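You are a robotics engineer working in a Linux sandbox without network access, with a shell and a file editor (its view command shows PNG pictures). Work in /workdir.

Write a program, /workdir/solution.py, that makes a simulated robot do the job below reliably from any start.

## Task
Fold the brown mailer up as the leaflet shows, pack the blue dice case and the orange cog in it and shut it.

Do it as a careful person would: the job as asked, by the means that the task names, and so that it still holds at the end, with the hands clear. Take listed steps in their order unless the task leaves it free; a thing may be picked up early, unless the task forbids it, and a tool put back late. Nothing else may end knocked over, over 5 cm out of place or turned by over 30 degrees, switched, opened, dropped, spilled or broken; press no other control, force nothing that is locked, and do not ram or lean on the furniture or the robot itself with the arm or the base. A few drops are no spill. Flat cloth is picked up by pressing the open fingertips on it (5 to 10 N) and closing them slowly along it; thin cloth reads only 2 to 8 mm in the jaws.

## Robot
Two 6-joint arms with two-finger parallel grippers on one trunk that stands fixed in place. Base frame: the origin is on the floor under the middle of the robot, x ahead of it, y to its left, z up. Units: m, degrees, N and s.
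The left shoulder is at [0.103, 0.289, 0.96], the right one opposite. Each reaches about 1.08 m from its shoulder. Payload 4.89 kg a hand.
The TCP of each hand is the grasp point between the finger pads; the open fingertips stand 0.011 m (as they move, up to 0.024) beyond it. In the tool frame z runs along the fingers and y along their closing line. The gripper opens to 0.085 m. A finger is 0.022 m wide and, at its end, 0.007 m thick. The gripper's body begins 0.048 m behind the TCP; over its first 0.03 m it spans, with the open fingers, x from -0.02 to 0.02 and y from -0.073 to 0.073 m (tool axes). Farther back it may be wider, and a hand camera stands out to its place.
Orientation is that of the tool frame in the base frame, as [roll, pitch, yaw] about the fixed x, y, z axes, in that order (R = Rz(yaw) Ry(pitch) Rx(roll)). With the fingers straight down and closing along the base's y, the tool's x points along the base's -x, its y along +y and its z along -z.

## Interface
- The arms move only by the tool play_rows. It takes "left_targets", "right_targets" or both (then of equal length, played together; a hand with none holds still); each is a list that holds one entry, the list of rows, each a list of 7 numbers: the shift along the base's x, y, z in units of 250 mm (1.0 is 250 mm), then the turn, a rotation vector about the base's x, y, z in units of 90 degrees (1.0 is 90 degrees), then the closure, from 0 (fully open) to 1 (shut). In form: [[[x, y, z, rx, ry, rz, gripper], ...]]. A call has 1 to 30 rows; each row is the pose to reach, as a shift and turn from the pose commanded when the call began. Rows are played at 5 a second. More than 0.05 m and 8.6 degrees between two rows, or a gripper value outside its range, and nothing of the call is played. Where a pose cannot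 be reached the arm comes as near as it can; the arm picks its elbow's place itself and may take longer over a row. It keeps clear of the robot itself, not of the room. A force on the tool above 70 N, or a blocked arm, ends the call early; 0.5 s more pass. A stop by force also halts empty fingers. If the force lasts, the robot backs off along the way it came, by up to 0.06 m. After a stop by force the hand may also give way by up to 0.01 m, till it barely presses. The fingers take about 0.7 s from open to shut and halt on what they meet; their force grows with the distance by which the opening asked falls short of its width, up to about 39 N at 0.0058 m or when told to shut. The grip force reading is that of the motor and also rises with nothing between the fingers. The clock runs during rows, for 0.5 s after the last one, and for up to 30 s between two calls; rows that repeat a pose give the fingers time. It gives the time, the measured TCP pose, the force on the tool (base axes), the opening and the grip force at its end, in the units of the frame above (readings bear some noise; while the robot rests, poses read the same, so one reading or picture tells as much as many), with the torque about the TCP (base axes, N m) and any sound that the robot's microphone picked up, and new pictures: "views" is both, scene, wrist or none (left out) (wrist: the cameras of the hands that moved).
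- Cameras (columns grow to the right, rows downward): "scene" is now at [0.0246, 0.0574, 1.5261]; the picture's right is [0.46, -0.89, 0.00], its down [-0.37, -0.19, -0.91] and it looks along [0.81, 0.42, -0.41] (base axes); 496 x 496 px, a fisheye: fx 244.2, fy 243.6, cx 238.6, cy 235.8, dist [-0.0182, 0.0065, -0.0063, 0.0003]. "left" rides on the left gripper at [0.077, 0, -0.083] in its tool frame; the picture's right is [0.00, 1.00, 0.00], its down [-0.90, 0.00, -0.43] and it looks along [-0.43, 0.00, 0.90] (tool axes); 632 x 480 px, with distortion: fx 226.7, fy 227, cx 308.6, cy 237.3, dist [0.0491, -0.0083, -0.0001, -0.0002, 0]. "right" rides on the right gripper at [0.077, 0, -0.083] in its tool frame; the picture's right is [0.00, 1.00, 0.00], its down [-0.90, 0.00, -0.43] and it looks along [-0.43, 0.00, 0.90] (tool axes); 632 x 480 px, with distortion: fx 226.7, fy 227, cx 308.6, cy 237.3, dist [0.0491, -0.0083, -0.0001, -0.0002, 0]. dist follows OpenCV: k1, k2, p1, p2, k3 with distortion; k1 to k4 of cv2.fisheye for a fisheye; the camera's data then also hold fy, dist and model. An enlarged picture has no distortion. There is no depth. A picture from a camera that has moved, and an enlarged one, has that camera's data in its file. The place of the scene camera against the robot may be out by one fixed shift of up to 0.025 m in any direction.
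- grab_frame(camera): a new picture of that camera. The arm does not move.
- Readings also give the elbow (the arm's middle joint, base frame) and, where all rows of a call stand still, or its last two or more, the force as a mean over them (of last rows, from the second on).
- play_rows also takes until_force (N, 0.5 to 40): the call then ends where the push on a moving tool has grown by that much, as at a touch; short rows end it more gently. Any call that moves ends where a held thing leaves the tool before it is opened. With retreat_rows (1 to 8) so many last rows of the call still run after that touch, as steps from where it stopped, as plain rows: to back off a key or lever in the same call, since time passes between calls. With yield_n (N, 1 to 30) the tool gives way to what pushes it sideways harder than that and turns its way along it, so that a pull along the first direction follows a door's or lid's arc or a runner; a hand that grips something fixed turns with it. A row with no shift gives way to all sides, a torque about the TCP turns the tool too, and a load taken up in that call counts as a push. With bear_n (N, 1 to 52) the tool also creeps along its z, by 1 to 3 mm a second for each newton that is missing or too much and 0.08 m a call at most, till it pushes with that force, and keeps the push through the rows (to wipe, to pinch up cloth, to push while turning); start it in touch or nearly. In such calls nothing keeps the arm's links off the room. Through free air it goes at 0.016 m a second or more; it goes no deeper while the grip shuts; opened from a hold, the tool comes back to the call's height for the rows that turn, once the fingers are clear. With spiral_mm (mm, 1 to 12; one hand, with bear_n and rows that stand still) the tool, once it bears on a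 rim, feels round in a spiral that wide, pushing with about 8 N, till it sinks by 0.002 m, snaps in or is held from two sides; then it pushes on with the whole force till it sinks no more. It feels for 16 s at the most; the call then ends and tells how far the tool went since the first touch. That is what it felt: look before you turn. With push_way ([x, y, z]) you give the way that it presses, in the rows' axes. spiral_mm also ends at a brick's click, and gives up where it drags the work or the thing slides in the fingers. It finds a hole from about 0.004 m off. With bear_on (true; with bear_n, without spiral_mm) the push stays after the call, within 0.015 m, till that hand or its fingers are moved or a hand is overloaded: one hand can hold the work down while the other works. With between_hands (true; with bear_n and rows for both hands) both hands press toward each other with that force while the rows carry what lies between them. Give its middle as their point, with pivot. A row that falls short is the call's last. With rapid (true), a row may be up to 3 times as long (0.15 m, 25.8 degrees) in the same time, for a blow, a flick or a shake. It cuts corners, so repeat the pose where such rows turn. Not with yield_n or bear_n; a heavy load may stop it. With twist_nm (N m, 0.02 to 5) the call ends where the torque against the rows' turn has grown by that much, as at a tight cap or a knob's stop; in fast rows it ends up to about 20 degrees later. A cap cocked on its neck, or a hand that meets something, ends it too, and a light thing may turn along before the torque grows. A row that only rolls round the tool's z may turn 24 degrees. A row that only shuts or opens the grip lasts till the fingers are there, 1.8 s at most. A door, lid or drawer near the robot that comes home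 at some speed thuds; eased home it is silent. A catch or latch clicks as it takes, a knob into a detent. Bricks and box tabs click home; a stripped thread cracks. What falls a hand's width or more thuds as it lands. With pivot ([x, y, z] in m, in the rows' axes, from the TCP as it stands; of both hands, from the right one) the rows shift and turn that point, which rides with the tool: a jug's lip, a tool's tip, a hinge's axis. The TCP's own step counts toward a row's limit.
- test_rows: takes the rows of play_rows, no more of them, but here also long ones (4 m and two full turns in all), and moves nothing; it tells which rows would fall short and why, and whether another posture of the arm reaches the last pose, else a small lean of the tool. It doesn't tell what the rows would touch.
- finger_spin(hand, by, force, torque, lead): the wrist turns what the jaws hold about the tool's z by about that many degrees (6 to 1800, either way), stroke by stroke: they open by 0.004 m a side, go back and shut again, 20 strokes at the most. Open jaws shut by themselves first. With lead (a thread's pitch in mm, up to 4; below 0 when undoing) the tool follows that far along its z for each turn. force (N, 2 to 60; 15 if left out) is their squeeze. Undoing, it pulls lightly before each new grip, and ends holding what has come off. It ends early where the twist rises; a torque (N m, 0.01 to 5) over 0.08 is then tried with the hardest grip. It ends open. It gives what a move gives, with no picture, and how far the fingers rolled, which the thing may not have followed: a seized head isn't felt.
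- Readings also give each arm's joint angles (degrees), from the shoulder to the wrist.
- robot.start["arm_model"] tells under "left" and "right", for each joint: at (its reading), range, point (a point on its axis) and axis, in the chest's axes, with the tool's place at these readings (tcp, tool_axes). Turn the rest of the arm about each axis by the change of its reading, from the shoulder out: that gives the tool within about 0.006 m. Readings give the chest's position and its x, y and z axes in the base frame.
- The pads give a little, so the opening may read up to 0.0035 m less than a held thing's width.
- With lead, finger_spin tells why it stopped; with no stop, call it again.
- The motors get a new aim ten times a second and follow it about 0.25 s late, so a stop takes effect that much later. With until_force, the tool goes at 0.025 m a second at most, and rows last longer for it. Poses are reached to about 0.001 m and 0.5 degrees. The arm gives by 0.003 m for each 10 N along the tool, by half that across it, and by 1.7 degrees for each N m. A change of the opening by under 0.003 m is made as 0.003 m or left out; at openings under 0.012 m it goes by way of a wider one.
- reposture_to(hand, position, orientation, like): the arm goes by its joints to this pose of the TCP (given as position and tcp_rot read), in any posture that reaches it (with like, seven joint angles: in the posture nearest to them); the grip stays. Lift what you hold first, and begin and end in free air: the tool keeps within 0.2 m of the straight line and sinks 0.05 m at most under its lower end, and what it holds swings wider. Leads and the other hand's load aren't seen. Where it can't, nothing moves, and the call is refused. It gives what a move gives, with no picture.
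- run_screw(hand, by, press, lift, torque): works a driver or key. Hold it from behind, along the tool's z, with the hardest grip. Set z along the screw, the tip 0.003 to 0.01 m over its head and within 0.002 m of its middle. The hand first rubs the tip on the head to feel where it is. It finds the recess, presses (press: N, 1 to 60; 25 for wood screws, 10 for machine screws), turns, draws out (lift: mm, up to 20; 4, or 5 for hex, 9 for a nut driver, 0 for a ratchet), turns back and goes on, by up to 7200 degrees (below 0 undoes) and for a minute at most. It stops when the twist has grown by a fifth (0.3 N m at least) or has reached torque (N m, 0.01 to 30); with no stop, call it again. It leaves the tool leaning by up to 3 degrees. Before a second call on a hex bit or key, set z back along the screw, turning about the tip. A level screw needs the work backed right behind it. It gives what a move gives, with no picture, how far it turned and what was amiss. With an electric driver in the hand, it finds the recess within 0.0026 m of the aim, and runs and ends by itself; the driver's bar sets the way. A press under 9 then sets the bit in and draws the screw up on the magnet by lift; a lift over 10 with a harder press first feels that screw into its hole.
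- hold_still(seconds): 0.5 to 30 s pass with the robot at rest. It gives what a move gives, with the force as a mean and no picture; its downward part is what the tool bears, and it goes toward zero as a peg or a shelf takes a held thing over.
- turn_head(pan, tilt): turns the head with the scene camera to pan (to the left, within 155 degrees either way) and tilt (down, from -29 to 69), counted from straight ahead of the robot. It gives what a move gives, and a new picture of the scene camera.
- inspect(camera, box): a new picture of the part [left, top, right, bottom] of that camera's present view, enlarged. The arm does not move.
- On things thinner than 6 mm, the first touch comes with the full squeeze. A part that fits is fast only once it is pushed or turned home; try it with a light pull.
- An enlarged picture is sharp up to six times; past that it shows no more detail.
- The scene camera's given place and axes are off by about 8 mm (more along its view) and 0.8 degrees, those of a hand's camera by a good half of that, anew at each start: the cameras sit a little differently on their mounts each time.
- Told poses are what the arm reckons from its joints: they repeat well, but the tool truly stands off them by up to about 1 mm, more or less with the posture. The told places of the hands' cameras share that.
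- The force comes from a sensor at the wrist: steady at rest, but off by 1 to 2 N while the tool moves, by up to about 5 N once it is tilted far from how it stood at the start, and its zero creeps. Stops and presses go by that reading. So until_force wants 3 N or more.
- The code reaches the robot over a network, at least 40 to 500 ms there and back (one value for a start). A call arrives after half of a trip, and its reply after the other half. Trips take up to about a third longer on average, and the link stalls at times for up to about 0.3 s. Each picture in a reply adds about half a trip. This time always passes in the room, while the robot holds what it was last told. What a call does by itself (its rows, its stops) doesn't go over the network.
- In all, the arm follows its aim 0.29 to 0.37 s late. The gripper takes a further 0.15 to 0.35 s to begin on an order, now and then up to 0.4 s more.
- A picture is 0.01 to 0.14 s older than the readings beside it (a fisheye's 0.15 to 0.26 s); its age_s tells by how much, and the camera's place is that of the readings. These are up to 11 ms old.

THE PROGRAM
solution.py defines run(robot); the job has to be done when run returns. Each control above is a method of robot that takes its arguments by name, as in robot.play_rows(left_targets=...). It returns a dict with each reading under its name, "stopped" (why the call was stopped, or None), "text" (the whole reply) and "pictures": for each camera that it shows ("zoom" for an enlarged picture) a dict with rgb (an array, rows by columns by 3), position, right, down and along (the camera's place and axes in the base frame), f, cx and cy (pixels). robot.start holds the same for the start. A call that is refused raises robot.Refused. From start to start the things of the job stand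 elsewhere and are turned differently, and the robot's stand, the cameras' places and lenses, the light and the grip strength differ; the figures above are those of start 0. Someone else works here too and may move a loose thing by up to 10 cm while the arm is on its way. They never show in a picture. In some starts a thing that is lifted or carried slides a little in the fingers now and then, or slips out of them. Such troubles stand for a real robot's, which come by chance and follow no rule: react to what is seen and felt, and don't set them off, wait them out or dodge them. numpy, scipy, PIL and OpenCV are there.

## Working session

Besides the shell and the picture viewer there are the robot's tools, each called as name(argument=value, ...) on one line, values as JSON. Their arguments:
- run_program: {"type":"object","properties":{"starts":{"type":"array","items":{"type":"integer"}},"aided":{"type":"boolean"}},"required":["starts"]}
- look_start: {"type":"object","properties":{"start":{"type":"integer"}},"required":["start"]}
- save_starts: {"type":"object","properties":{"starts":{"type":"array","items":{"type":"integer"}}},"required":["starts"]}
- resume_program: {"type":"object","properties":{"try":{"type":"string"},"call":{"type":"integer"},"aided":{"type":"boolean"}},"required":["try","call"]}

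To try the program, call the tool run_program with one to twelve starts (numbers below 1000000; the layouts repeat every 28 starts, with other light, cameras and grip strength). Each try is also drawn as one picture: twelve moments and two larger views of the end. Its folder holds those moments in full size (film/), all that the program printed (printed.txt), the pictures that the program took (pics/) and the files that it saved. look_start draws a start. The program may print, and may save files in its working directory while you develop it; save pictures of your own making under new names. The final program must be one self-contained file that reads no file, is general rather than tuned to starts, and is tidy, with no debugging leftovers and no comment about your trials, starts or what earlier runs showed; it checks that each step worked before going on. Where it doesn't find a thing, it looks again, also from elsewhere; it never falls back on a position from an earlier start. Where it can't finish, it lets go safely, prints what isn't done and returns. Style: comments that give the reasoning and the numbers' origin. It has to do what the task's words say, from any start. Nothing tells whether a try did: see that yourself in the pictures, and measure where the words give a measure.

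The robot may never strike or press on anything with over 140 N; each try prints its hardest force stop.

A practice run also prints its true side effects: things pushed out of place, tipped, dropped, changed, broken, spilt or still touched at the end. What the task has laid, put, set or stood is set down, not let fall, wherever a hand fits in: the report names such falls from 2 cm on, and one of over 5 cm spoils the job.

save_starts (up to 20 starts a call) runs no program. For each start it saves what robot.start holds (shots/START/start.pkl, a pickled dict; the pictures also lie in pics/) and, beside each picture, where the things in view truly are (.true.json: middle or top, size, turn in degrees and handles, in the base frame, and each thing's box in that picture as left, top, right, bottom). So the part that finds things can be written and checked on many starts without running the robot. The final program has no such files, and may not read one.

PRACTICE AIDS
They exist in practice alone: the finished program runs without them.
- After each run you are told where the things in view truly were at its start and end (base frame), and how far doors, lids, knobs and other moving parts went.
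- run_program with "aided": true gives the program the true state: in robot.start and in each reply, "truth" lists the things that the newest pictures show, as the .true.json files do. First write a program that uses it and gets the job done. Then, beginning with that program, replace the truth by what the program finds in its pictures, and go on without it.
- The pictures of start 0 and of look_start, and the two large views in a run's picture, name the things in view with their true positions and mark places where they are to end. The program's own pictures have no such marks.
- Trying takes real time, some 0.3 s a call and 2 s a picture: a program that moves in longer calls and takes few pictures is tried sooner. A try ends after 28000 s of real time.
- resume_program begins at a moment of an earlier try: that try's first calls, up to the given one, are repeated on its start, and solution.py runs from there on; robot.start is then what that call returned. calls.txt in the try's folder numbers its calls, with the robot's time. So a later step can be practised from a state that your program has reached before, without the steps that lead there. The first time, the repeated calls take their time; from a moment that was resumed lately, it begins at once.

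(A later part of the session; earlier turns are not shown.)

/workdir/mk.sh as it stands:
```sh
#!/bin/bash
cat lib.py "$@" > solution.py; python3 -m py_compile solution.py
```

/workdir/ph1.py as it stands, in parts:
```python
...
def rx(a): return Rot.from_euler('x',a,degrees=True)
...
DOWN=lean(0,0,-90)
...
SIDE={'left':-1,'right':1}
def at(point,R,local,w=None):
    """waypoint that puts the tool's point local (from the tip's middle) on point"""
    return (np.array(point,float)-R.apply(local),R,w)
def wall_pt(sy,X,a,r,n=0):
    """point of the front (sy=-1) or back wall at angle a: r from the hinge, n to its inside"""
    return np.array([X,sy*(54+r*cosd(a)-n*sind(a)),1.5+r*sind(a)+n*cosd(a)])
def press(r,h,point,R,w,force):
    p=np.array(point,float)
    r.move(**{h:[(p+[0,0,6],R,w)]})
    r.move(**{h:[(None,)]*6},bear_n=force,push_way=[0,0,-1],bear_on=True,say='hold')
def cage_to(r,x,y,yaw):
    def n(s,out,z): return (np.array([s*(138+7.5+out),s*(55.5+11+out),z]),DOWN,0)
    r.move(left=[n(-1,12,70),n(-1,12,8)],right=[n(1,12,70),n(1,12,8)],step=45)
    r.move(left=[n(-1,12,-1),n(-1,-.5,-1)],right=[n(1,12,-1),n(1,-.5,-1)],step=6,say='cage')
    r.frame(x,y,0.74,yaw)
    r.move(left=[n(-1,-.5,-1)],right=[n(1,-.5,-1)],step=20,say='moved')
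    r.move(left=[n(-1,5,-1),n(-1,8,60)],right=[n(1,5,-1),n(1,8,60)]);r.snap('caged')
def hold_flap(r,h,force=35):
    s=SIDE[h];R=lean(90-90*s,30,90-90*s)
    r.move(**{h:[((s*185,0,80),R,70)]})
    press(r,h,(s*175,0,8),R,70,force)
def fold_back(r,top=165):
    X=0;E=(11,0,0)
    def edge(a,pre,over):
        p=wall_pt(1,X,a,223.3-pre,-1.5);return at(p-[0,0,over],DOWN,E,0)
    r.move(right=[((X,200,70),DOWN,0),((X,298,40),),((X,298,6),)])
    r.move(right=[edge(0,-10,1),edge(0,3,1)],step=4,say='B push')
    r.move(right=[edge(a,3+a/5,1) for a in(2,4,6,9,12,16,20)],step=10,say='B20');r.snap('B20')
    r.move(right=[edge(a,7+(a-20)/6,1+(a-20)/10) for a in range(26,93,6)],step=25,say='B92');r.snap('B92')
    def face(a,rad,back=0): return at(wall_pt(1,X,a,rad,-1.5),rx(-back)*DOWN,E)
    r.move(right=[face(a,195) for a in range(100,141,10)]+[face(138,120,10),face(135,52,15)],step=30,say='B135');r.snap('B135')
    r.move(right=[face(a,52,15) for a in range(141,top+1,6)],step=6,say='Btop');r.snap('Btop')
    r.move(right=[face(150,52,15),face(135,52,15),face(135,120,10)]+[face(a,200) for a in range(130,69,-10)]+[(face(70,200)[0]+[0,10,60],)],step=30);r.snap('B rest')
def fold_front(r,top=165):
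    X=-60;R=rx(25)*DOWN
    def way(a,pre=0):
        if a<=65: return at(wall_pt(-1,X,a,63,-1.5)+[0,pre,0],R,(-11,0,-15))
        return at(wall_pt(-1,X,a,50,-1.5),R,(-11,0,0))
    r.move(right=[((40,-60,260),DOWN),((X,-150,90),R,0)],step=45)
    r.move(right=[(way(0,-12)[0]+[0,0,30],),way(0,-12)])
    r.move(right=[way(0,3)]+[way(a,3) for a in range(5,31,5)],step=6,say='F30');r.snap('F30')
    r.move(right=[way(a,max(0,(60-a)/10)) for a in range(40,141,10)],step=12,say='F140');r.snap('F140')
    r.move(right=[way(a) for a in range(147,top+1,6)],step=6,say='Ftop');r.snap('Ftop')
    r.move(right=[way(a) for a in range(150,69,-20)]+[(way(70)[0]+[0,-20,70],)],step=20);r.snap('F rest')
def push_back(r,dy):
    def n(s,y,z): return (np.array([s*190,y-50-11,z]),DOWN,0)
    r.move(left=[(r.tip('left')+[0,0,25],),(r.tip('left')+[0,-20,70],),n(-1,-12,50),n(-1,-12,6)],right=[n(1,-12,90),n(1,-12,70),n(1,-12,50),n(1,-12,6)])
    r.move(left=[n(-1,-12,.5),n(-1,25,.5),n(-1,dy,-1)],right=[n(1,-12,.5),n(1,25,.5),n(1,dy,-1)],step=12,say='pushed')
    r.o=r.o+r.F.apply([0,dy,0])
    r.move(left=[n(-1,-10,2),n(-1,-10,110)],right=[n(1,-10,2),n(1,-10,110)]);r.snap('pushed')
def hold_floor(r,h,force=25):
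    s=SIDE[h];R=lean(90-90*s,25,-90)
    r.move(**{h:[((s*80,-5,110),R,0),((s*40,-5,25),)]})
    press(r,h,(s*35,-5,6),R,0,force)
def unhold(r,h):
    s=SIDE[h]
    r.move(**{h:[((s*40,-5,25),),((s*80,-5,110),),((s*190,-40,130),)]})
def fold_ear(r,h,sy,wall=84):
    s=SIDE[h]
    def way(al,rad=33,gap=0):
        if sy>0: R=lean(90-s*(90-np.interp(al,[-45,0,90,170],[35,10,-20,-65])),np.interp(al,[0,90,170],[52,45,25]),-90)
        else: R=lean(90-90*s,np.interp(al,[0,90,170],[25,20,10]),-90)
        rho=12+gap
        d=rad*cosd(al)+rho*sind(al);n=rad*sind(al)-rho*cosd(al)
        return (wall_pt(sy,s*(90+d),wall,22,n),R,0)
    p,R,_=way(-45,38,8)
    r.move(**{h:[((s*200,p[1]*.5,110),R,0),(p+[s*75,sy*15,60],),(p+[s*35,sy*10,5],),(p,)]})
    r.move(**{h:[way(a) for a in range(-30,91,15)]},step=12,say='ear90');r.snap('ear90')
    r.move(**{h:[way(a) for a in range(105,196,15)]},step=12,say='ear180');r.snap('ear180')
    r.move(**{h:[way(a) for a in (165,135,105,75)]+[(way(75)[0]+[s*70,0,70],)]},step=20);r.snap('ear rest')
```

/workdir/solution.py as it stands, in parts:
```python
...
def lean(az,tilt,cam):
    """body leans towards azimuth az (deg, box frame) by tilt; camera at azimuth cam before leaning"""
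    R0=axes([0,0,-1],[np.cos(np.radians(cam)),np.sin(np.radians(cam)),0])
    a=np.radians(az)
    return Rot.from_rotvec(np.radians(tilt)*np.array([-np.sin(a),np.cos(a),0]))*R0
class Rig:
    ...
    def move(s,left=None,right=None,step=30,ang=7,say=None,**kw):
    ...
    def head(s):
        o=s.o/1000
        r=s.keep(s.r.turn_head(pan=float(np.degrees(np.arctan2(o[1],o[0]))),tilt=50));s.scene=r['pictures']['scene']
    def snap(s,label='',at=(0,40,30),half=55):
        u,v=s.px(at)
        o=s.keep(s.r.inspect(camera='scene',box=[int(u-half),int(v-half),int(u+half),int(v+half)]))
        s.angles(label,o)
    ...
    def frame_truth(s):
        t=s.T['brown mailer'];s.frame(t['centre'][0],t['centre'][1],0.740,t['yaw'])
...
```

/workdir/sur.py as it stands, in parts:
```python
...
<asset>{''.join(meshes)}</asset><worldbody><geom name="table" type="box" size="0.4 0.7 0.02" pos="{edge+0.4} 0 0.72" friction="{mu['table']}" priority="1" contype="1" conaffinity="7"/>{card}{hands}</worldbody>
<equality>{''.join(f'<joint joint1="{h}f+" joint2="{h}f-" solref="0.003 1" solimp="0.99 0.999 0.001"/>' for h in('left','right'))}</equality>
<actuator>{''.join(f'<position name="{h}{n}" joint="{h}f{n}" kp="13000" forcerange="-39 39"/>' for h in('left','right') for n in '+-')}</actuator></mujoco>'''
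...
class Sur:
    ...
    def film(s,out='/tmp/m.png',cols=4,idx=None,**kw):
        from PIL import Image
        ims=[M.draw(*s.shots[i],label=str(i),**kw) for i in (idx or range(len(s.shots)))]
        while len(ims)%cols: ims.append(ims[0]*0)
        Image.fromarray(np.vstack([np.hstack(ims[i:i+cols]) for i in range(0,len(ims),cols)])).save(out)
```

```bash
cd /workdir && python3 - <<'E'
s=open('ph1.py').read()
a=s.index('def hold_flap');b=s.index('def push_back')
s=s[:a]+'''def hold_flap(r,h,force=35):
    s=SIDE[h];R=lean(90-90*s,20,90-90*s)
    r.move(**{h:[((s*190,0,110),R,70)]})
    press(r,h,(s*180,0,7),R,70,force)
def fold_front(r,top=165):
    X=25;R=rx(25)*DOWN;H=lean(135,45,135)
    def way(a,pre=0):
        if a<=65: return at(wall_pt(-1,X,a,63,-1.5)+[0,pre,0],R,(-11,0,-15))
        return at(wall_pt(-1,X,a,50,-1.5),R,(-11,0,0))
    r.move(left=[((-35,38,70),H,0)],right=[((X+60,-150,70),R,0)],step=45)
    press(r,'left',(-35,38,10),H,0,30)
    r.move(right=[(way(0,-12)[0]+[0,0,30],),way(0,-12)])
    r.move(right=[way(0,3)]+[way(a,3) for a in range(5,31,5)],step=6,say='F30');r.snap('F30')
    r.move(right=[way(a,max(0,(60-a)/10)) for a in range(40,141,10)],step=12,say='F140');r.snap('F140')
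    r.move(right=[way(a) for a in range(147,top+1,6)],step=6,say='Ftop');r.snap('Ftop')
    r.move(right=[way(a) for a in range(150,69,-20)]+[(way(70)[0]+[30,-20,70],)],step=20)
    r.move(left=[((-35,38,30),),((-70,20,100),)]);r.snap('F rest')
def lift_back(r):
    X=20;E=(11,0,0)
    def edge(a,pre,over):
        p=wall_pt(1,X,a,223.3-pre,-1.5);return at(p-[0,0,over],DOWN,E,0)
    r.move(right=[((X+60,0,110),DOWN,0),((X,298,50),),((X,298,6),)],step=45)
    r.move(right=[edge(0,-10,1),edge(0,3,1)],step=4,say='B push')
    r.move(right=[edge(a,min(4.5,3+a/5),1) for a in(2,4,6,9,12,16,20)],step=10,say='B20');r.snap('B20')
    r.move(right=[edge(a,4.5,np.interp(a,[62,86],[1,16])) for a in range(26,105,6)],step=25,say='B104');r.snap('B104')
    r.move(right=[edge(a,4.5,16) for a in range(94,53,-10)]+[(edge(54,4.5,16)[0]+[0,25,0],)],step=40);r.snap('B rel')
def over_back(r,top=165):
    X=0;E=(11,0,0)
    def face(a,rad,back=0): return at(wall_pt(1,X,a,rad,-1.5),rx(-back)*DOWN,E)
    r.move(right=[face(48,210,15)]+[face(a,210,np.interp(a,[60,100],[15,0])) for a in range(60,141,10)]+[face(138,120,10),face(135,52,15)],step=35,say='B135');r.snap('B135')
    r.move(right=[face(a,52,15) for a in range(141,top+1,6)],step=6,say='Btop');r.snap('Btop')
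    r.move(right=[face(150,52,15),face(135,52,15),face(135,120,10)]+[face(a,205) for a in range(130,69,-10)]+[(face(70,205)[0]+[0,10,60],)],step=35);r.snap('B rest')
    r.move(right=[((200,100,260),),((200,-30,150),)],step=45)
'''+s[b:]
open('ph1.py','w').write(s)
E
cat > e3.py <<'E'
def run(robot):
    r=Rig(robot);r.frame_truth();r.head()
    cage_to(r,0.509,-0.06,-90);fold_front(r);hold_floor(r,'left');lift_back(r);unhold(r,'left');hold_flap(r,'left');over_back(r);push_back(r,70);hold_floor(r,'left');fold_ear(r,'right',1);fold_ear(r,'right',-1)
    unhold(r,'left');hold_floor(r,'right');fold_ear(r,'left',1);fold_ear(r,'left',-1)
E
cat > t.py <<'E'
import sur,time,sys
exec(open('solution.py').read())
t=time.time()
S=sur.Sur(o=(0.642,-0.033),quiet='q' in sys.argv)
run(S)
print(time.time()-t)
S.film(size=320,scale=.65,cols=5,c=(0,50,70))
E
./mk.sh ph1.py e3.py; python3 t.py | cut -c1-210
```

```text
      ~ 
      ~ LFE/l.pad-:1 RBE/r.pad+:1 l.pad+/table:4 l.pad-/table:6 r.pad+/table:6 r.pad-/table:4
cage t=4.1 | l tip [-145.5, -66.5, 0.0] F [-1.2, -1.3, 2.6] w -0.1 | r tip [145.5, 66.5, 0.0] F [1.2, 1.3, 2.6] w -0.1
      ~ LFE/l.pad-:3 LOW/l.pad-:1 RBE/r.pad+:10 ROW/r.pad+:8 ROW/r.pad-:5 l.pad+/table:7 l.pad-/table:21 r.pad+/table:10 r.pad-/table:11
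moved t=6.0 | l tip [-145.6, -65.8, -0.0] F [-1.6, 0.5, 2.6] w -0.1 | r tip [145.5, 66.8, 0.0] F [1.2, 2.0, 2.6] w -0.1
      ~ l.pad+/table:6 l.pad-/table:4 r.pad+/table:4 r.pad-/table:6
  # caged  [([-0.0, 0.0, 2.0], np.float64(-90.1), 0.0)]
      ~ 
      ~ 
      ~ floor/l.pad+:15 floor/l.pad-:16
hold t=14.4 | l tip [-35.0, 38.0, 10.8] F [-0.3, 0.3, 30.0] w -0.0
      ~ floor/l.pad+:15 floor/l.pad-:16
      ~ FW/r.pad+:5 FW/r.pad-:4 floor/l.pad+:16 floor/l.pad-:29
F30 t=18.0 | r tip [25.3, -112.3, 12.8] F [0.9, -6.2, -1.6] w 0.0
  # F30 BW=1 FW=28 [([0.0, 1.0, 2.0], np.float64(-89.9), 0.5)]
      ~ FW/r.pad+:6 FW/r.pad-:5 LFE/LOW:12 LFE/floor:27 RFE/ROW:12 RFE/floor:27 floor/l.pad+:15 floor/l.pad-:23
F140 t=20.7 | r tip [25.2, -29.9, 32.5] F [0.4, -6.4, 8.2] w -0.0
  # F140 FW=135 LFE=-3 RFE=-3 [([0.0, 1.0, 2.0], np.float64(-89.8), 0.1)]
      ~ FW/r.pad+:21 FW/r.pad-:20 LFE/LOW:22 LFE/floor:258 RFE/ROW:22 RFE/floor:258 floor/l.pad+:14 floor/l.pad-:16
Ftop t=22.2 | r tip [25.2, -19.2, 18.5] F [0.5, -9.3, 21.7] w 0.0
  # Ftop FW=155 LFE=-75 RFE=-75 [([0.0, 1.0, 1.0], np.float64(-89.7), 0.0)]
      ~ FW/r.pad+:7 FW/r.pad-:6 LFE/floor:63 RFE/floor:63 floor/l.pad+:15 floor/l.pad-:17
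      ~ floor/l.pad+:8 floor/l.pad-:10
  # F rest FW=83 LFE=-36 RFE=-36 [([0.0, 1.0, 2.0], np.float64(-89.7), 0.0)]
      ~ 
      ~ floor/l.pad+:15
      ~ floor/l.pad+:28
hold t=33.3 | l tip [-36.2, -5.3, 5.9] F [-3.2, -0.3, 23.6] w -0.5
      ~ floor/l.pad+:29
      ~ TF/r.pad+:4 TF/r.pad-:5 floor/l.pad+:26 r.pad+/table:4 r.pad-/table:4
B push t=37.9 | r tip [20.0, 289.6, 0.1] F [-0.0, 10.8, 2.8] w -0.0
      ~ TF/r.pad+:6 TF/r.pad-:7 floor/l.pad+:29
B20 t=40.6 | r tip [20.3, 274.5, 74.7] F [0.8, 8.4, 2.0] w 0.0
  # B20 BW=7 FW=83 LFE=-36 L=16 RFE=-36 TF=5 [([0.0, 1.0, 1.0], np.float64(-89.8), 0.0)]
      ~ BW/LLW:7 BW/RLW:7 LLW/l.base:6 TF/r.pad+:4 TF/r.pad-:4 floor/l.pad+:29
B104 t=43.9 | r tip [20.2, 15.8, 198.4] F [0.5, 5.8, 0.7] w -0.0
  # B104 BW=84 FW=83 LFE=-36 LLW=-6 L=25 RFE=-36 TF=14 [([1.0, -0.0, 2.0], np.float64(-90.5), 0.1)]
      ~ BW/LLW:9 BW/RLW:8 LLW/l.base:1 TF/r.pad+:3 floor/l.pad+:28
  # B rel BW=40 FW=83 LFE=-36 L=8 RFE=-36 TF=2 [([1.0, -0.0, 1.0], np.float64(-90.5), 0.0)]
      ~ floor/l.pad+:12
      ~ 
      ~ LIW/l.pad+:4 LIW/l.pad-:4
      ~ LIW/l.pad+:18 LIW/l.pad-:18
hold t=54.0 | l tip [-179.0, 0.1, 6.4] F [-0.1, -0.0, 32.9] w 70.0
      ~ BW/LLW:8 BW/RLW:8 LIW/l.pad+:18 LIW/l.pad-:18 TF/r.pad+:3 TF/r.pad-:14
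B135 t=59.7 | r tip [-0.0, 28.9, 36.5] F [0.0, 0.0, 0.0] w -0.0
  # B135 BW=40 FW=83 LFE=-36 L=8 RFE=-36 TF=3 [([1.0, -0.0, 2.0], np.float64(-90.5), 0.0)]
      ~ LIW/l.pad+:18 LIW/l.pad-:17
Btop t=61.2 | r tip [-0.0, 14.8, 13.6] F [0.0, 0.0, 0.0] w -0.0
  # Btop BW=40 FW=83 LFE=-36 L=8 RFE=-36 TF=3 [([1.0, -0.0, 2.0], np.float64(-90.5), 0.0)]
      ~ LIW/l.pad+:18 LIW/l.pad-:17
  # B rest BW=40 FW=83 LFE=-36 L=8 RFE=-36 TF=3 [([1.0, -0.0, 2.0], np.float64(-90.5), 0.0)]
      ~ LIW/l.pad+:18 LIW/l.pad-:17
      ~ LIW/l.pad+:15 LIW/l.pad-:14 l.pad+/table:10 l.pad-/table:8
      ~ LIW/l.pad-:5 RIW/r.pad+:2 l.pad+/table:35 l.pad-/table:33 r.pad+/table:5 r.pad-/table:5
   ! ['force above 70 N']
pushed t=74.9 | l tip [-189.9, -17.4, 0.1] F [-0.0, 0.1, 0.2] w 0.0 | r tip [190.0, -8.4, 0.0] F [0.0, 0.0, 0.0] w 0.0
      ~ 
  # pushed BW=40 FW=83 LFE=-36 L=8 RFE=-36 TF=3 [([2.0, -10.0, 2.0], np.float64(-90.0), 0.1)]
      ~ 
      ~ 
      ~ floor/l.pad+:25
hold t=81.1 | l tip [-35.2, -5.1, 5.9] F [-0.8, -0.0, 25.0] w -0.7
      ~ RBE/r.pad+:4 RLW/r.cpl+:20 RLW/r.fol+:11 floor/l.pad+:39
      ~ RBE/r.fin+:4 RBE/r.pad+:4 RLW/r.cpl+:7 floor/l.pad+:25
ear90 t=87.7 | r tip [102.7, 23.7, 27.2] F [1.9, 0.5, 1.1] w -0.0
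  # ear90 BW=48 FW=83 LFE=-36 L=8 RBE=82 RFE=-36 RLW=17 TF=3 [([-0.0, -8.0, 1.0], np.float64(-87.7), 0.0)]
      ~ RBE/r.fin+:2 RBE/r.pad+:3 floor/l.pad+:25
ear180 t=89.8 | r tip [55.3, 52.5, 24.1] F [0.7, -1.9, 1.1] w -0.0
  # ear180 BW=28 FW=83 LFE=-36 L=8 RBE=157 RFE=-36 RLW=16 TF=3 [([-0.0, -8.0, 1.0], np.float64(-87.7), 0.0)]
      ~ RBE/r.fin+:1 RBE/r.pad+:2 floor/l.pad+:25
  # ear rest BW=40 FW=83 LFE=-36 L=8 RBE=83 RFE=-36 RLW=17 TF=3 [([-0.0, -8.0, 1.0], np.float64(-87.7), 0.0)]
      ~ floor/l.pad+:25
      ~ FW/l.spr-:10 RFE/ROW:28 RFE/floor:7 RFE/r.pad+:11 RFE/r.pad-:20 floor/l.pad+:31
ear90 t=98.1 | r tip [109.2, -29.8, 31.7] F [18.0, -16.1, 12.8] w 0.4
  # ear90 BW=40 FW=126 LFE=-36 LOW=1 L=8 RBE=83 RFE=5 RLW=17 ROW=-2 RWT=1 TF=3 [([-3.0, -0.0, 2.0], np.float64(-82.6), 0.5)]
      ~ FW/l.spr-:14 FW/r.pad+:7 FW/r.pad-:21 RFE/ROW:29 RFE/floor:4 RFE/r.pad+:11 RFE/r.pad-:22 floor/l.pad+:33
ear180 t=100.0 | r tip [55.5, -54.1, 24.2] F [1.3, -2.2, 1.3] w -0.1
  # ear180 BW=40 FW=99 LFE=-36 L=8 RBE=83 RFE=-32 RLW=17 TF=3 [([-4.0, 1.0, 1.0], np.float64(-81.4), 0.0)]
      ~ FW/l.spr-:14 FW/r.pad+:13 FW/r.pad-:22 RFE/r.pad+:3 RFE/r.pad-:19 floor/l.pad+:42
  # ear rest BW=40 FW=83 LFE=-36 L=8 RBE=83 RFE=-32 RLW=17 TF=3 [([-2.0, 5.0, 1.0], np.float64(-78.7), 0.0)]
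      ~ floor/l.pad+:12
      ~ 
      ~ 
      ~ floor/r.pad-:25
hold t=109.1 | r tip [35.2, -5.0, 6.0] F [0.8, -0.0, 25.0] w -0.7
      ~ LLW/l.cpl-:24 floor/r.pad-:35 l.pad+/table:1
      ~ LBE/l.fin-:5 LBE/l.pad-:1 LLW/l.cpl-:1 floor/r.pad-:27
ear90 t=115.1 | l tip [-102.8, 23.9, 17.3] F [-2.8, 1.0, 0.3] w -0.1
  # ear90 BW=48 FW=83 LBE=87 LFE=-36 LLW=16 L=8 RBE=83 RFE=-32 RLW=17 TF=3 [([1.0, 6.0, 2.0], np.float64(-80.3), 0.1)]
      ~ LBE/l.fin-:3 LBE/l.pad+:3 LBE/l.pad-:4 floor/r.pad-:25
ear180 t=117.2 | l tip [-54.9, 52.4, 14.6] F [-0.3, -2.1, 1.3] w -0.0
  # ear180 BW=32 FW=83 LBE=172 LFE=-36 LLW=16 L=8 RBE=83 RFE=-32 RLW=17 TF=3 [([1.0, 6.0, 1.0], np.float64(-80.3), 0.0)]
      ~ LBE/l.pad+:4 LBE/l.pad-:2 floor/r.pad-:25
  # ear rest BW=40 FW=83 LBE=92 LFE=-36 LLW=16 L=8 RBE=83 RFE=-32 RLW=17 TF=3 [([1.0, 6.0, 2.0], np.float64(-80.3), 0.0)]
      ~ LFE/l.fin-:4 floor/r.pad-:25
      ~ LFE/l.fin-:2 LFE/l.pad-:1 floor/r.pad-:25
ear90 t=125.5 | l tip [-101.8, -23.5, 17.2] F [0.0, 0.0, 0.0] w -0.0
  # ear90 BW=40 FW=83 LBE=92 LFE=-36 LLW=16 L=8 RBE=83 RFE=-32 RLW=17 TF=3 [([1.0, 6.0, 2.0], np.float64(-80.3), 0.0)]
      ~ FW/l.pad-:12 FW/l.spr-:3 floor/r.pad-:29
ear180 t=127.4 | l tip [-55.1, -50.0, 14.7] F [-0.9, 8.0, 1.6] w -0.0
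  # ear180 BW=40 FW=79 LBE=92 LFE=-33 LLW=16 L=8 RBE=83 RFE=-32 RLW=17 TF=3 [([1.0, 4.0, 2.0], np.float64(-79.6), 0.1)]
      ~ floor/r.pad-:27
  # ear rest BW=40 FW=83 LBE=92 LFE=-36 LLW=16 L=8 RBE=83 RFE=-32 RLW=17 TF=3 [([1.0, 4.0, 2.0], np.float64(-79.6), 0.0)]
32.173882484436035
```

```bash
cd /workdir && python3 - <<'E'
s=open('ph1.py').read()
a=s.index('def lift_back');b=s.index('def hold_floor')
s=s[:a]+'''def lift_back(r):
    X=20;E=(11,0,0)
    def edge(a,pre,over):
        p=wall_pt(1,X,a,223.3-pre,-1.5);return at(p-[0,0,over],DOWN,E,0)
    r.move(right=[((X+60,0,110),DOWN,0),((X,298,50),),((X,298,6),)],step=45)
    r.move(right=[edge(0,-10,1),edge(0,2.5,1)],step=4,say='B push')
    r.move(right=[edge(a,2.5,1) for a in(2,4,6,9,12,16,20)],step=10,say='B20');r.snap('B20')
    r.move(right=[edge(a,2.5+(a-20)/20,1) for a in range(26,63,6)],step=25,say='B62');r.snap('B62')
    r.move(right=[edge(a,3,1) for a in range(52,21,-10)]+[(edge(22,3,1)[0]+[0,15,10],)],step=40);r.snap('B rel')
def over_back(r,top=165):
    S=lean(0,50,-90)
    def side(a,X=60,n=-14): return (wall_pt(1,X,a,195,n),S,0)
    def face(a,rad,back=0,X=0): return at(wall_pt(1,X,a,rad,-1.5),rx(-back)*DOWN,(11,0,0))
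    r.move(right=[((130,262,110),lean(0,25,-90)),((125,246,14),S),((60,246,12),)])
    r.move(right=[side(a) for a in range(15,116,10)],step=35,say='B115');r.snap('B115')
    r.move(right=[face(125,195,0,30),face(138,195),face(138,120,10),face(135,52,15)],step=35,say='B135');r.snap('B135')
    r.move(right=[face(a,52,15) for a in range(141,top+1,6)],step=6,say='Btop');r.snap('Btop')
    r.move(right=[face(150,52,15),face(135,52,15),face(135,120,10)]+[face(a,205) for a in range(130,69,-10)]+[(face(70,205)[0]+[0,10,60],)],step=35);r.snap('B rest')
    r.move(right=[((200,100,260),),((200,-30,150),)],step=45)
'''+s[b:]
s=s.replace("def unhold(r,h):","def unflap(r,h):\n    s=SIDE[h];r.move(**{h:[((s*185,0,30),),((s*170,-10,120),)]})\ndef unhold(r,h):")
s=s.replace("r.move(**{h:[((s*200,p[1]*.5,110),R,0),(p+[s*75,sy*15,60],),(p+[s*35,sy*10,5],),(p,)]})","r.move(**{h:[((s*210,p[1]*.5,110),R,0),(p+[s*80,sy*25,70],),(p+[s*45,sy*20,5],),(p+[0,sy*10,0],)]})")
open('ph1.py','w').write(s)
s=open('e3.py').read().replace("push_back(r,70);","unflap(r,'left');");open('e3.py','w').write(s)
E
./mk.sh ph1.py e3.py; python3 t.py | cut -c1-210 | sed -n '22,200p' | grep -v '^      ~ $'
```

```text
      ~ FW/r.pad+:7 FW/r.pad-:6 LFE/floor:63 RFE/floor:63 floor/l.pad+:15 floor/l.pad-:17
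      ~ floor/l.pad+:8 floor/l.pad-:10
  # F rest FW=83 LFE=-36 RFE=-36 [([0.0, 1.0, 2.0], np.float64(-89.7), 0.0)]
      ~ floor/l.pad+:15
      ~ floor/l.pad+:28
hold t=33.3 | l tip [-36.2, -5.3, 5.9] F [-3.2, -0.3, 23.6] w -0.5
      ~ floor/l.pad+:29
      ~ TF/r.pad+:3 TF/r.pad-:5 floor/l.pad+:24 r.pad+/table:3 r.pad-/table:3
B push t=37.9 | r tip [20.0, 289.6, 0.1] F [-0.0, 9.6, 2.7] w -0.0
      ~ TF/r.pad+:4 TF/r.pad-:6 floor/l.pad+:29
B20 t=40.6 | r tip [20.1, 275.6, 75.0] F [0.3, 6.5, 1.0] w -0.0
  # B20 BW=10 FW=83 LFE=-36 L=12 RFE=-36 TF=5 [([0.0, 1.0, 1.0], np.float64(-89.7), 0.0)]
      ~ BW/LLW:6 BW/RLW:6 TF/r.pad+:2 TF/r.pad-:4 floor/l.pad+:29
B62 t=42.5 | r tip [20.2, 169.9, 193.4] F [0.4, 2.2, 1.3] w 0.0
  # B62 BW=44 FW=83 LFE=-36 L=23 RFE=-36 TF=4 [([0.0, 1.0, 1.0], np.float64(-89.7), 0.0)]
      ~ BW/LLW:4 BW/RLW:4 TF/r.pad+:3 TF/r.pad-:5 floor/l.pad+:29
  # B rel BW=17 FW=83 LFE=-36 L=7 RFE=-36 [([0.0, 1.0, 1.0], np.float64(-89.7), 0.0)]
      ~ floor/l.pad+:12
      ~ LIW/l.pad+:4 LIW/l.pad-:4
      ~ LIW/l.pad+:18 LIW/l.pad-:18
hold t=52.4 | l tip [-179.0, 0.1, 6.4] F [-0.3, 0.0, 34.2] w 70.0
      ~ LIW/l.pad+:18 LIW/l.pad-:18
      ~ BW/LLW:1 BW/RLW:1 LBE/LOW:3 LIW/l.pad+:22 LIW/l.pad-:22 TF/r.fin+:6 TF/r.fol+:1 TF/r.pad+:3
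B115 t=57.8 | r tip [60.7, -15.3, 184.6] F [1.7, 1.2, 1.0] w -0.0
  # B115 BW=103 FW=83 LBE=-1 LFE=-36 LIW=2 LOW=2 LWT=2 L=20 RFE=-37 TF=1 [([-0.0, -2.0, 17.0], np.float64(-90.6), 6.6)]
      ~ BW/LLW:264 BW/RLW:264 BW/r.pad+:8 BW/r.pad-:5 L/r.pad+:15 L/r.pad-:16 LBE/LOW:18 LBE/floor:22 LIW/l.pad+:21 LIW/l.pad-:19 RBE/ROW:11 RBE/floor:22 TF/r.pad+:4 TF/r.pad-:23
B135 t=61.3 | r tip [0.0, 30.3, 39.2] F [0.1, 3.6, 7.0] w 0.0
  # B135 BW=131 FW=83 LBE=-2 LFE=-36 L=30 RBE=-2 RFE=-36 [([0.0, -1.0, 1.0], np.float64(-90.3), 0.0)]
      ~ BW/LLW:14 BW/RLW:14 BW/r.pad+:25 BW/r.pad-:21 FW/L:2 FW/LLW:1 FW/RLW:1 LBE/LOW:22 LBE/floor:291 LIW/l.pad+:18 LIW/l.pad-:18 RBE/ROW:22 RBE/floor:290
Btop t=62.8 | r tip [-0.0, 16.6, 21.1] F [-0.1, 5.1, 19.5] w 0.0
  # Btop BW=156 FW=60 LBE=-78 LFE=-37 L=3 RBE=-78 RFE=-37 [([0.0, -1.0, 1.0], np.float64(-90.3), 0.0)]
      ~ BW/LLW:22 BW/RLW:22 BW/r.pad+:10 BW/r.pad-:9 FW/L:1 FW/LLW:1 FW/RLW:1 L/r.pad+:15 L/r.pad-:3 LBE/floor:56 LIW/l.pad+:23 LIW/l.pad-:18 RBE/floor:56 TF/r.pad+:1
  # B rest BW=84 FW=83 LBE=-39 LFE=-36 L=29 RBE=-39 RFE=-36 [([1.0, -6.0, 2.0], np.float64(-91.8), 0.0)]
      ~ BW/LLW:13 BW/RLW:13 LIW/l.pad+:18 LIW/l.pad-:18
      ~ BW/LLW:13 BW/RLW:13 LIW/l.pad+:10 LIW/l.pad-:10
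      ~ BW/LLW:152 BW/RLW:152 LLW/l.base:14
      ~ BW/LLW:250 BW/RLW:250 LLW/l.base:16 floor/l.pad+:10
      ~ BW/LLW:251 BW/RLW:251 LLW/l.base:14 floor/l.pad+:12
hold t=77.6 | l tip [-37.2, -6.3, 6.7] F [-6.2, -5.4, 25.0] w -0.3
      ~ BW/LLW:249 BW/RLW:249 LLW/l.base:15 TF/l.palm:1 floor/l.pad+:12
      ~ BW/LLW:243 BW/RLW:243 BW/r.pad+:15 FW/l.spr+:1 L/l.palm:6 LLW/l.base:26 RBE/r.pad+:7 RBE/r.spr+:19 RBE/r.spr-:10 RLW/r.fol+:6 TF/l.palm:5 floor/l.pad+:14
ear90 t=84.4 | r tip [113.9, 24.9, 31.7] F [31.0, 4.5, 12.8] w -0.9
  # ear90 BW=85 FW=81 LBE=-39 LFE=-36 LLW=31 L=52 RBE=8 RFE=-36 RLW=6 [([12.0, -8.0, 2.0], np.float64(-114.2), 0.1)]
      ~ BW/LLW:106 BW/RLW:106 BW/r.pad+:9 FW/l.cpl+:10 L/l.palm:6 L/r.fol+:19 L/r.spr+:41 LFE/l.cpl+:7 LLW/l.base:52 RBE/r.pad+:5 RBE/r.spr+:20 RBE/r.spr-:6 RLW/r.cam:22 RLW/r.fol+:31 RLW/r.spr+:58 TF/l.base:2 
ear180 t=86.5 | r tip [71.3, 52.1, 34.6] F [46.7, -1.5, 28.0] w -0.7
  # ear180 BW=88 FW=76 LBE=-39 LFE=-46 LLW=29 L=48 RBE=-30 RFE=-37 RLW=65 TF=-1 [([4.0, -10.0, 3.0], np.float64(-119.2), 1.3)]
      ~ BW/LLW:73 BW/RLW:49 BW/r.spr+:3 FW/l.cpl+:11 L/l.palm:7 L/r.fol+:13 L/r.spr+:20 LFE/l.cpl+:10 LLW/l.base:41 RLW/r.cam:22 TF/l.base:0 floor/l.pad+:27
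  # ear rest BW=84 FW=81 LBE=-39 LFE=-36 LLW=11 L=29 RBE=-30 RFE=-36 RLW=42 [([7.0, -14.0, 2.0], np.float64(-120.5), 0.1)]
      ~ BW/LLW:13 BW/RLW:10 LFE/l.cpl+:1 floor/l.pad+:26
      ~ BW/LLW:14 BW/RLW:10 LFE/l.cpl+:1 RLW/r.palm:12 floor/l.pad+:35
ear90 t=95.0 | r tip [102.0, -24.9, 27.2] F [0.1, -4.3, 1.0] w 0.0
  # ear90 BW=59 FW=82 LBE=-31 LFE=-36 LLW=11 L=3 RBE=-28 RFE=-37 RLW=98 [([11.0, -10.0, 4.0], np.float64(-120.8), 3.2)]
      ~ BW/LLW:1 LFE/l.cpl+:2 RLW/r.base:6 RLW/r.palm:4 floor/l.pad+:28
ear180 t=96.9 | r tip [55.5, -54.1, 23.9] F [1.6, -2.6, 0.5] w 0.0
  # ear180 BW=77 FW=79 LBE=-30 LFE=-35 LLW=11 L=20 RBE=-30 RFE=-37 RLW=130 [([10.0, -10.0, 2.0], np.float64(-120.2), 0.2)]
      ~ BW/LLW:16 BW/RLW:6 LFE/l.cpl+:2 RLW/r.base:4 RLW/r.cpl+:11 RLW/r.palm:5 floor/l.pad+:29
  # ear rest BW=84 FW=79 LBE=-39 LFE=-35 LLW=11 L=30 RBE=-30 RFE=-37 RLW=75 [([10.0, -9.0, 2.0], np.float64(-119.8), 0.1)]
      ~ BW/LLW:15 BW/RLW:5 LFE/l.cpl+:2 floor/l.pad+:10
      ~ BW/LLW:21 BW/RLW:9 BW/r.pad-:8 RBE/r.fin-:55 RBE/r.pad-:34 RLW/r.pad+:14
   ! ['force above 70 N']
      ~ BW/LLW:14 BW/RLW:7 BW/r.pad-:22 FW/RLW:3 LBE/floor:51 RBE/floor:284 RBE/r.fin-:48 RBE/r.pad-:20 RFE/RLW:3 RLW/r.pad+:4
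   ! ['force above 70 N']
      ~ BW/r.pad-:12 FW/RLW:1 LBE/floor:39 RBE/floor:171 RBE/r.fin-:16 RFE/RLW:2
hold t=106.1 | r tip [36.5, -20.0, 41.1] F [0.1, -1.9, 24.9] w -0.7
      ~ BW/r.pad-:13 FW/RLW:4 LBE/floor:40 LBE/l.fin-:4 LOW/l.fin+:7 LOW/l.pad+:19 RBE/floor:170 RBE/r.fin-:17 RFE/RLW:2
      ~ BW/l.fin-:10 BW/r.pad-:26 FW/RLW:4 L/r.pad-:14 LBE/floor:48 LBE/l.fin-:11 LBE/l.pad-:5 LLW/l.spr+:20 LLW/l.spr-:12 LOW/l.fin+:8 LOW/l.pad+:18 RBE/floor:189 RBE/r.fin-:17 RFE/RLW:2 floor/l.pad+:16
ear90 t=112.5 | l tip [-113.7, 28.2, 17.4] F [-36.6, 8.7, 1.1] w -1.4
  # ear90 BW=145 FW=74 LBE=-58 LFE=-37 LLW=32 L=-1 RBE=-54 RFE=-47 RLW=55 ROW=2 [([-30.0, -10.0, 5.0], np.float64(-107.1), 2.3)]
      ~ BW/l.fin-:45 BW/r.pad-:50 L/r.pad-:14 LBE/floor:38 LBE/l.fin-:38 LLW/l.spr+:19 LLW/l.spr-:2 RBE/floor:51 RFE/RLW:3 floor/l.pad+:59
   ! ['force above 70 N']
ear180 t=113.2 | l tip [-113.6, 27.6, 16.4] F [-5.4, -1.4, -2.8] w -1.8
  # ear180 BW=146 FW=67 LBE=-60 LFE=-37 LLW=30 LOW=-1 L=7 RBE=-55 RFE=-45 RLW=52 ROW=2 [([-29.0, -11.0, 5.0], np.float64(-107.1), 2.1)]
      ~ BW/r.pad-:34 L/l.cam:23 LBE/floor:41 LBE/l.fin-:25 LLW/l.cam:17 LLW/l.pad-:28 LLW/l.spr+:2 LOW/l.pad+:33 RBE/floor:56 RFE/RLW:3
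  # ear rest BW=141 FW=76 LBE=-50 LFE=-26 LLW=17 L=14 RBE=-45 RFE=-50 RLW=45 [([18.0, -37.0, 1.0], np.float64(-110.7), 0.0)]
      ~ BW/r.pad-:15 LBE/floor:27 RBE/floor:39 RFE/RLW:4 TF/l.cpl-:5
      ~ BW/r.pad+:18 BW/r.pad-:18 LBE/floor:26 LFE/l.pad+:1 LFE/l.pad-:4 LLW/l.cpl-:27 LLW/l.fol-:8 RBE/floor:38 RFE/RLW:2 TF/l.cpl-:11
ear90 t=122.5 | l tip [-109.0, -22.8, 32.5] F [-25.8, -0.1, 10.9] w -0.0
  # ear90 BW=141 FW=80 LBE=-49 LFE=-32 LLW=17 L=-2 RBE=-44 RFE=-43 RLW=57 [([22.0, -32.0, 1.0], np.float64(-133.9), 0.0)]
      ~ BW/LLW:5 BW/r.pad+:17 L/r.pad+:19 LBE/floor:66 LFE/l.pad-:2 LLW/l.cpl-:24 RBE/floor:71 RFE/RLW:2 TF/l.cpl-:15 TF/l.palm:2
ear180 t=124.4 | l tip [-60.4, -52.5, 28.5] F [-21.3, -0.3, 9.3] w 0.0
  # ear180 BW=154 FW=79 LBE=-76 LFE=-35 LLW=-1 L=-19 RBE=-75 RFE=-46 RLW=53 [([84.0, -67.0, 2.0], np.float64(-136.0), 0.1)]
      ~ BW/LLW:4 BW/r.pad-:7 FW/RLW:1 L/l.cpl-:6 L/r.pad+:15 L/r.pad-:4 LBE/floor:64 LFE/l.fin-:1 LFE/l.pad-:2 LLW/l.cpl-:19 LLW/l.fol-:7 RBE/floor:66 RFE/RLW:2 TF/l.cpl-:6 TF/l.palm:3
  # ear rest BW=151 FW=73 LBE=-69 LFE=-20 LLW=17 L=-1 RBE=-68 RFE=-49 RLW=45 [([74.0, -70.0, 1.0], np.float64(-142.9), 0.1)]
34.028953075408936
```

```bash
cd /workdir && python3 - <<'E'
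s=open('ph1.py').read()
a=s.index('def over_back');b=s.index('def hold_floor')
s=s[:a]+'''def over_back(r,top=165):
    S=lean(0,50,-90)
    def side(a):
        return (wall_pt(1,np.interp(a,[100,130],[60,30]),a,195,-13),lean(0,np.interp(a,[80,125],[50,0]),-90),0)
    def face(a,rad,back=0,X=0): return at(wall_pt(1,X,a,rad,-1.5),rx(-back)*DOWN,(11,0,0))
    r.move(right=[((130,262,110),lean(0,25,-90)),((125,246,14),S),((60,246,12),)])
    r.move(right=[side(a) for a in range(15,136,10)],step=35,say='B135');r.snap('B135')
    r.move(right=[face(133,170,8,20),face(130,120,20),face(124,52,25)],step=35,say='Bdown');r.snap('Bdown')
    r.move(right=[face(a,52,np.interp(a,[130,150],[25,10])) for a in range(135,top+1,6)],step=6,say='Btop');r.snap('Btop')
    r.move(right=[face(145,52,15),face(124,52,25),face(126,120,20),face(126,205)]+[face(a,205) for a in range(120,69,-10)]+[(face(70,205)[0]+[0,10,60],)],step=35);r.snap('B rest')
    r.move(right=[((200,100,260),),((200,-30,150),)],step=45)
'''+s[b:]
open('ph1.py','w').write(s)
s=open('sur.py').read()
s=s.replace("<equality>","<contact><exclude body1=\"BW\" body2=\"LLW\"/><exclude body1=\"BW\" body2=\"RLW\"/></contact><equality>");open('sur.py','w').write(s)
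E
./mk.sh ph1.py e3.py; python3 t.py | cut -c1-190 | sed -n '40,200p' | grep -v '^      ~ $'
```

```text
      ~ floor/l.pad+:12
      ~ LIW/l.pad+:4 LIW/l.pad-:4
      ~ LIW/l.pad+:18 LIW/l.pad-:18
hold t=52.4 | l tip [-179.0, 0.1, 6.4] F [-0.4, -0.0, 34.4] w 70.0
      ~ LIW/l.pad+:18 LIW/l.pad-:18
      ~ LBE/LOW:6 LIW/l.pad+:22 LIW/l.pad-:22 TF/r.fin+:1 TF/r.fol+:1 TF/r.pad+:3 TF/r.pad-:4
B135 t=59.0 | r tip [30.0, -74.5, 149.1] F [-0.3, 0.7, 1.1] w 0.0
  # B135 BW=117 FW=83 LFE=-36 LIW=1 LWT=-1 L=22 RFE=-36 TF=2 [([1.0, -2.0, 2.0], np.float64(-90.7), 0.1)]
      ~ BW/r.pad+:10 L/r.pad+:3 LIW/l.pad+:19 LIW/l.pad-:23 TF/r.pad+:3
Bdown t=60.7 | r tip [-0.0, 37.3, 42.3] F [0.1, 3.2, 4.0] w -0.0
  # Bdown BW=120 FW=83 LFE=-36 LWT=-1 L=9 RFE=-36 [([1.0, -2.0, 2.0], np.float64(-90.7), 0.0)]
      ~ BW/r.pad+:23 BW/r.pad-:20 FW/L:1 FW/LLW:1 FW/RLW:1 LBE/LOW:22 LBE/floor:294 LIW/l.pad+:18 LIW/l.pad-:18 RBE/ROW:22 RBE/floor:294
Btop t=62.6 | r tip [-0.2, 16.5, 21.5] F [-0.4, 4.3, 18.1] w 0.0
  # Btop BW=156 FW=67 LBE=-78 LFE=-37 LWT=-1 L=-1 RBE=-78 RFE=-37 [([1.0, -2.0, 1.0], np.float64(-90.7), 0.0)]
      ~ BW/r.pad+:8 BW/r.pad-:5 FW/L:0 FW/LLW:0 FW/RLW:0 L/r.pad+:5 LBE/floor:54 LIW/l.pad+:19 LIW/l.pad-:18 RBE/floor:54 TF/r.pad+:1
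  # B rest BW=83 FW=83 LBE=-38 LFE=-36 L=9 RBE=-38 RFE=-36 [([0.0, -3.0, 2.0], np.float64(-90.9), 0.0)]
      ~ LIW/l.pad+:18 LIW/l.pad-:18
      ~ LIW/l.pad+:10 LIW/l.pad-:10
      ~ floor/l.pad+:23
      ~ floor/l.pad+:29
hold t=77.4 | l tip [-36.7, -4.9, 6.0] F [-4.8, -0.2, 26.9] w -0.4
      ~ floor/l.pad+:29
      ~ LLW/l.base:1 RBE/ROW:3 RBE/r.fin+:1 RBE/r.pad+:7 RBE/r.pad-:2 RLW/r.cpl+:14 floor/l.pad+:31
ear90 t=84.2 | r tip [102.8, 23.9, 26.5] F [2.1, 1.0, -0.7] w -0.1
  # ear90 BW=85 FW=83 LBE=-38 LFE=-36 L=9 RBE=84 RFE=-36 RLW=14 [([0.0, -3.0, 1.0], np.float64(-91.1), 0.0)]
      ~ RBE/r.fin+:4 RBE/r.pad+:6 RBE/r.pad-:15 floor/l.pad+:31
ear180 t=86.3 | r tip [55.9, 48.4, 25.6] F [2.1, -12.5, 5.0] w 0.0
  # ear180 BW=80 FW=83 LBE=-43 LFE=-36 L=9 RBE=178 RFE=-36 RLW=13 [([0.0, 1.0, 2.0], np.float64(-88.3), 0.1)]
      ~ RBE/r.fin+:0 RBE/r.pad+:3 RBE/r.pad-:3 floor/l.pad+:29
  # ear rest BW=83 FW=83 LBE=-38 LFE=-36 L=9 RBE=96 RFE=-36 RLW=14 [([0.0, 1.0, 1.0], np.float64(-88.3), 0.0)]
      ~ floor/l.pad+:28
      ~ FW/l.spr-:9 RFE/ROW:19 RFE/r.pad+:12 RFE/r.pad-:13 floor/l.pad+:33
ear90 t=94.8 | r tip [107.7, -28.9, 30.3] F [14.3, -13.8, 9.1] w -0.0
  # ear90 BW=83 FW=118 LBE=-38 LFE=-36 L=9 RBE=96 RFE=3 RLW=14 [([-5.0, 8.0, 2.0], np.float64(-83.1), 0.0)]
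      ~ FW/l.spr-:10 FW/r.pad+:16 FW/r.spr-:2 RFE/ROW:12 RFE/r.pad+:17 RFE/r.pad-:15 floor/l.pad+:31
ear180 t=96.7 | r tip [55.1, -53.4, 23.9] F [0.3, -0.4, 0.5] w 0.0
  # ear180 BW=83 FW=91 LBE=-38 LFE=-36 L=9 RBE=96 RFE=-31 RLW=14 [([-7.0, 10.0, 2.0], np.float64(-81.4), 0.0)]
      ~ FW/l.spr-:9 FW/r.pad+:16 FW/r.spr-:1 RFE/r.pad+:3 RFE/r.pad-:10 floor/l.pad+:30
  # ear rest BW=83 FW=83 LBE=-38 LFE=-36 L=9 RBE=96 RFE=-31 RLW=14 [([-5.0, 13.0, 2.0], np.float64(-79.1), 0.0)]
      ~ floor/l.pad+:13
      ~ floor/r.pad-:25
hold t=105.8 | r tip [35.2, -5.0, 6.0] F [0.8, -0.0, 24.9] w -0.7
      ~ floor/r.pad-:25 l.pad+/table:1
      ~ LBE/LOW:5 LBE/l.fin-:17 LBE/l.fol-:2 LBE/l.pad+:3 LBE/l.pad-:10 LBE/l.spr-:2 LLW/l.cpl-:6 RBE/floor:10 floor/r.pad-:36
ear90 t=112.0 | l tip [-108.3, 25.4, 16.7] F [-21.2, 4.6, -1.4] w -0.9
  # ear90 BW=93 FW=83 LBE=81 LFE=-36 LLW=43 L=10 RBE=96 RFE=-31 RLW=14 [([-2.0, 6.0, 2.0], np.float64(-74.9), 0.1)]
      ~ LBE/LOW:8 LBE/floor:3 LBE/l.fin-:44 LBE/l.pad-:30 LLW/l.cpl-:10 LLW/l.palm:3 RBE/floor:12 floor/r.pad-:46
ear180 t=114.1 | l tip [-61.9, 51.9, 16.2] F [-22.2, -4.1, 4.9] w -1.3
  # ear180 BW=63 FW=83 LBE=122 LFE=-36 LLW=65 L=8 RBE=96 RFE=-31 RLW=13 [([43.0, 9.0, 1.0], np.float64(-82.6), 0.0)]
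      ~ LBE/l.fin-:10 LBE/l.pad-:13 LLW/l.palm:1 floor/r.pad-:27
  # ear rest BW=83 FW=83 LBE=66 LFE=-36 LLW=65 L=9 RBE=96 RFE=-31 RLW=14 [([43.0, 9.0, 1.0], np.float64(-82.7), 0.0)]
      ~ floor/r.pad-:25
      ~ floor/r.pad-:25
ear90 t=122.6 | l tip [-100.2, -23.4, 17.2] F [0.0, 0.0, 0.0] w -0.0
  # ear90 BW=83 FW=83 LBE=66 LFE=-36 LLW=65 L=9 RBE=96 RFE=-31 RLW=14 [([43.0, 9.0, 1.0], np.float64(-82.7), 0.0)]
      ~ FW/l.fol-:3 floor/r.pad-:25
ear180 t=124.5 | l tip [-53.5, -52.1, 14.2] F [-0.8, 3.1, 0.3] w -0.1
  # ear180 BW=83 FW=78 LBE=66 LFE=-37 LLW=65 L=9 RBE=96 RFE=-31 RLW=14 [([43.0, 9.0, 1.0], np.float64(-82.7), 0.0)]
      ~ floor/r.pad-:25
  # ear rest BW=83 FW=83 LBE=66 LFE=-36 LLW=65 L=9 RBE=96 RFE=-31 RLW=14 [([43.0, 9.0, 1.0], np.float64(-82.7), 0.0)]
31.72835898399353
```

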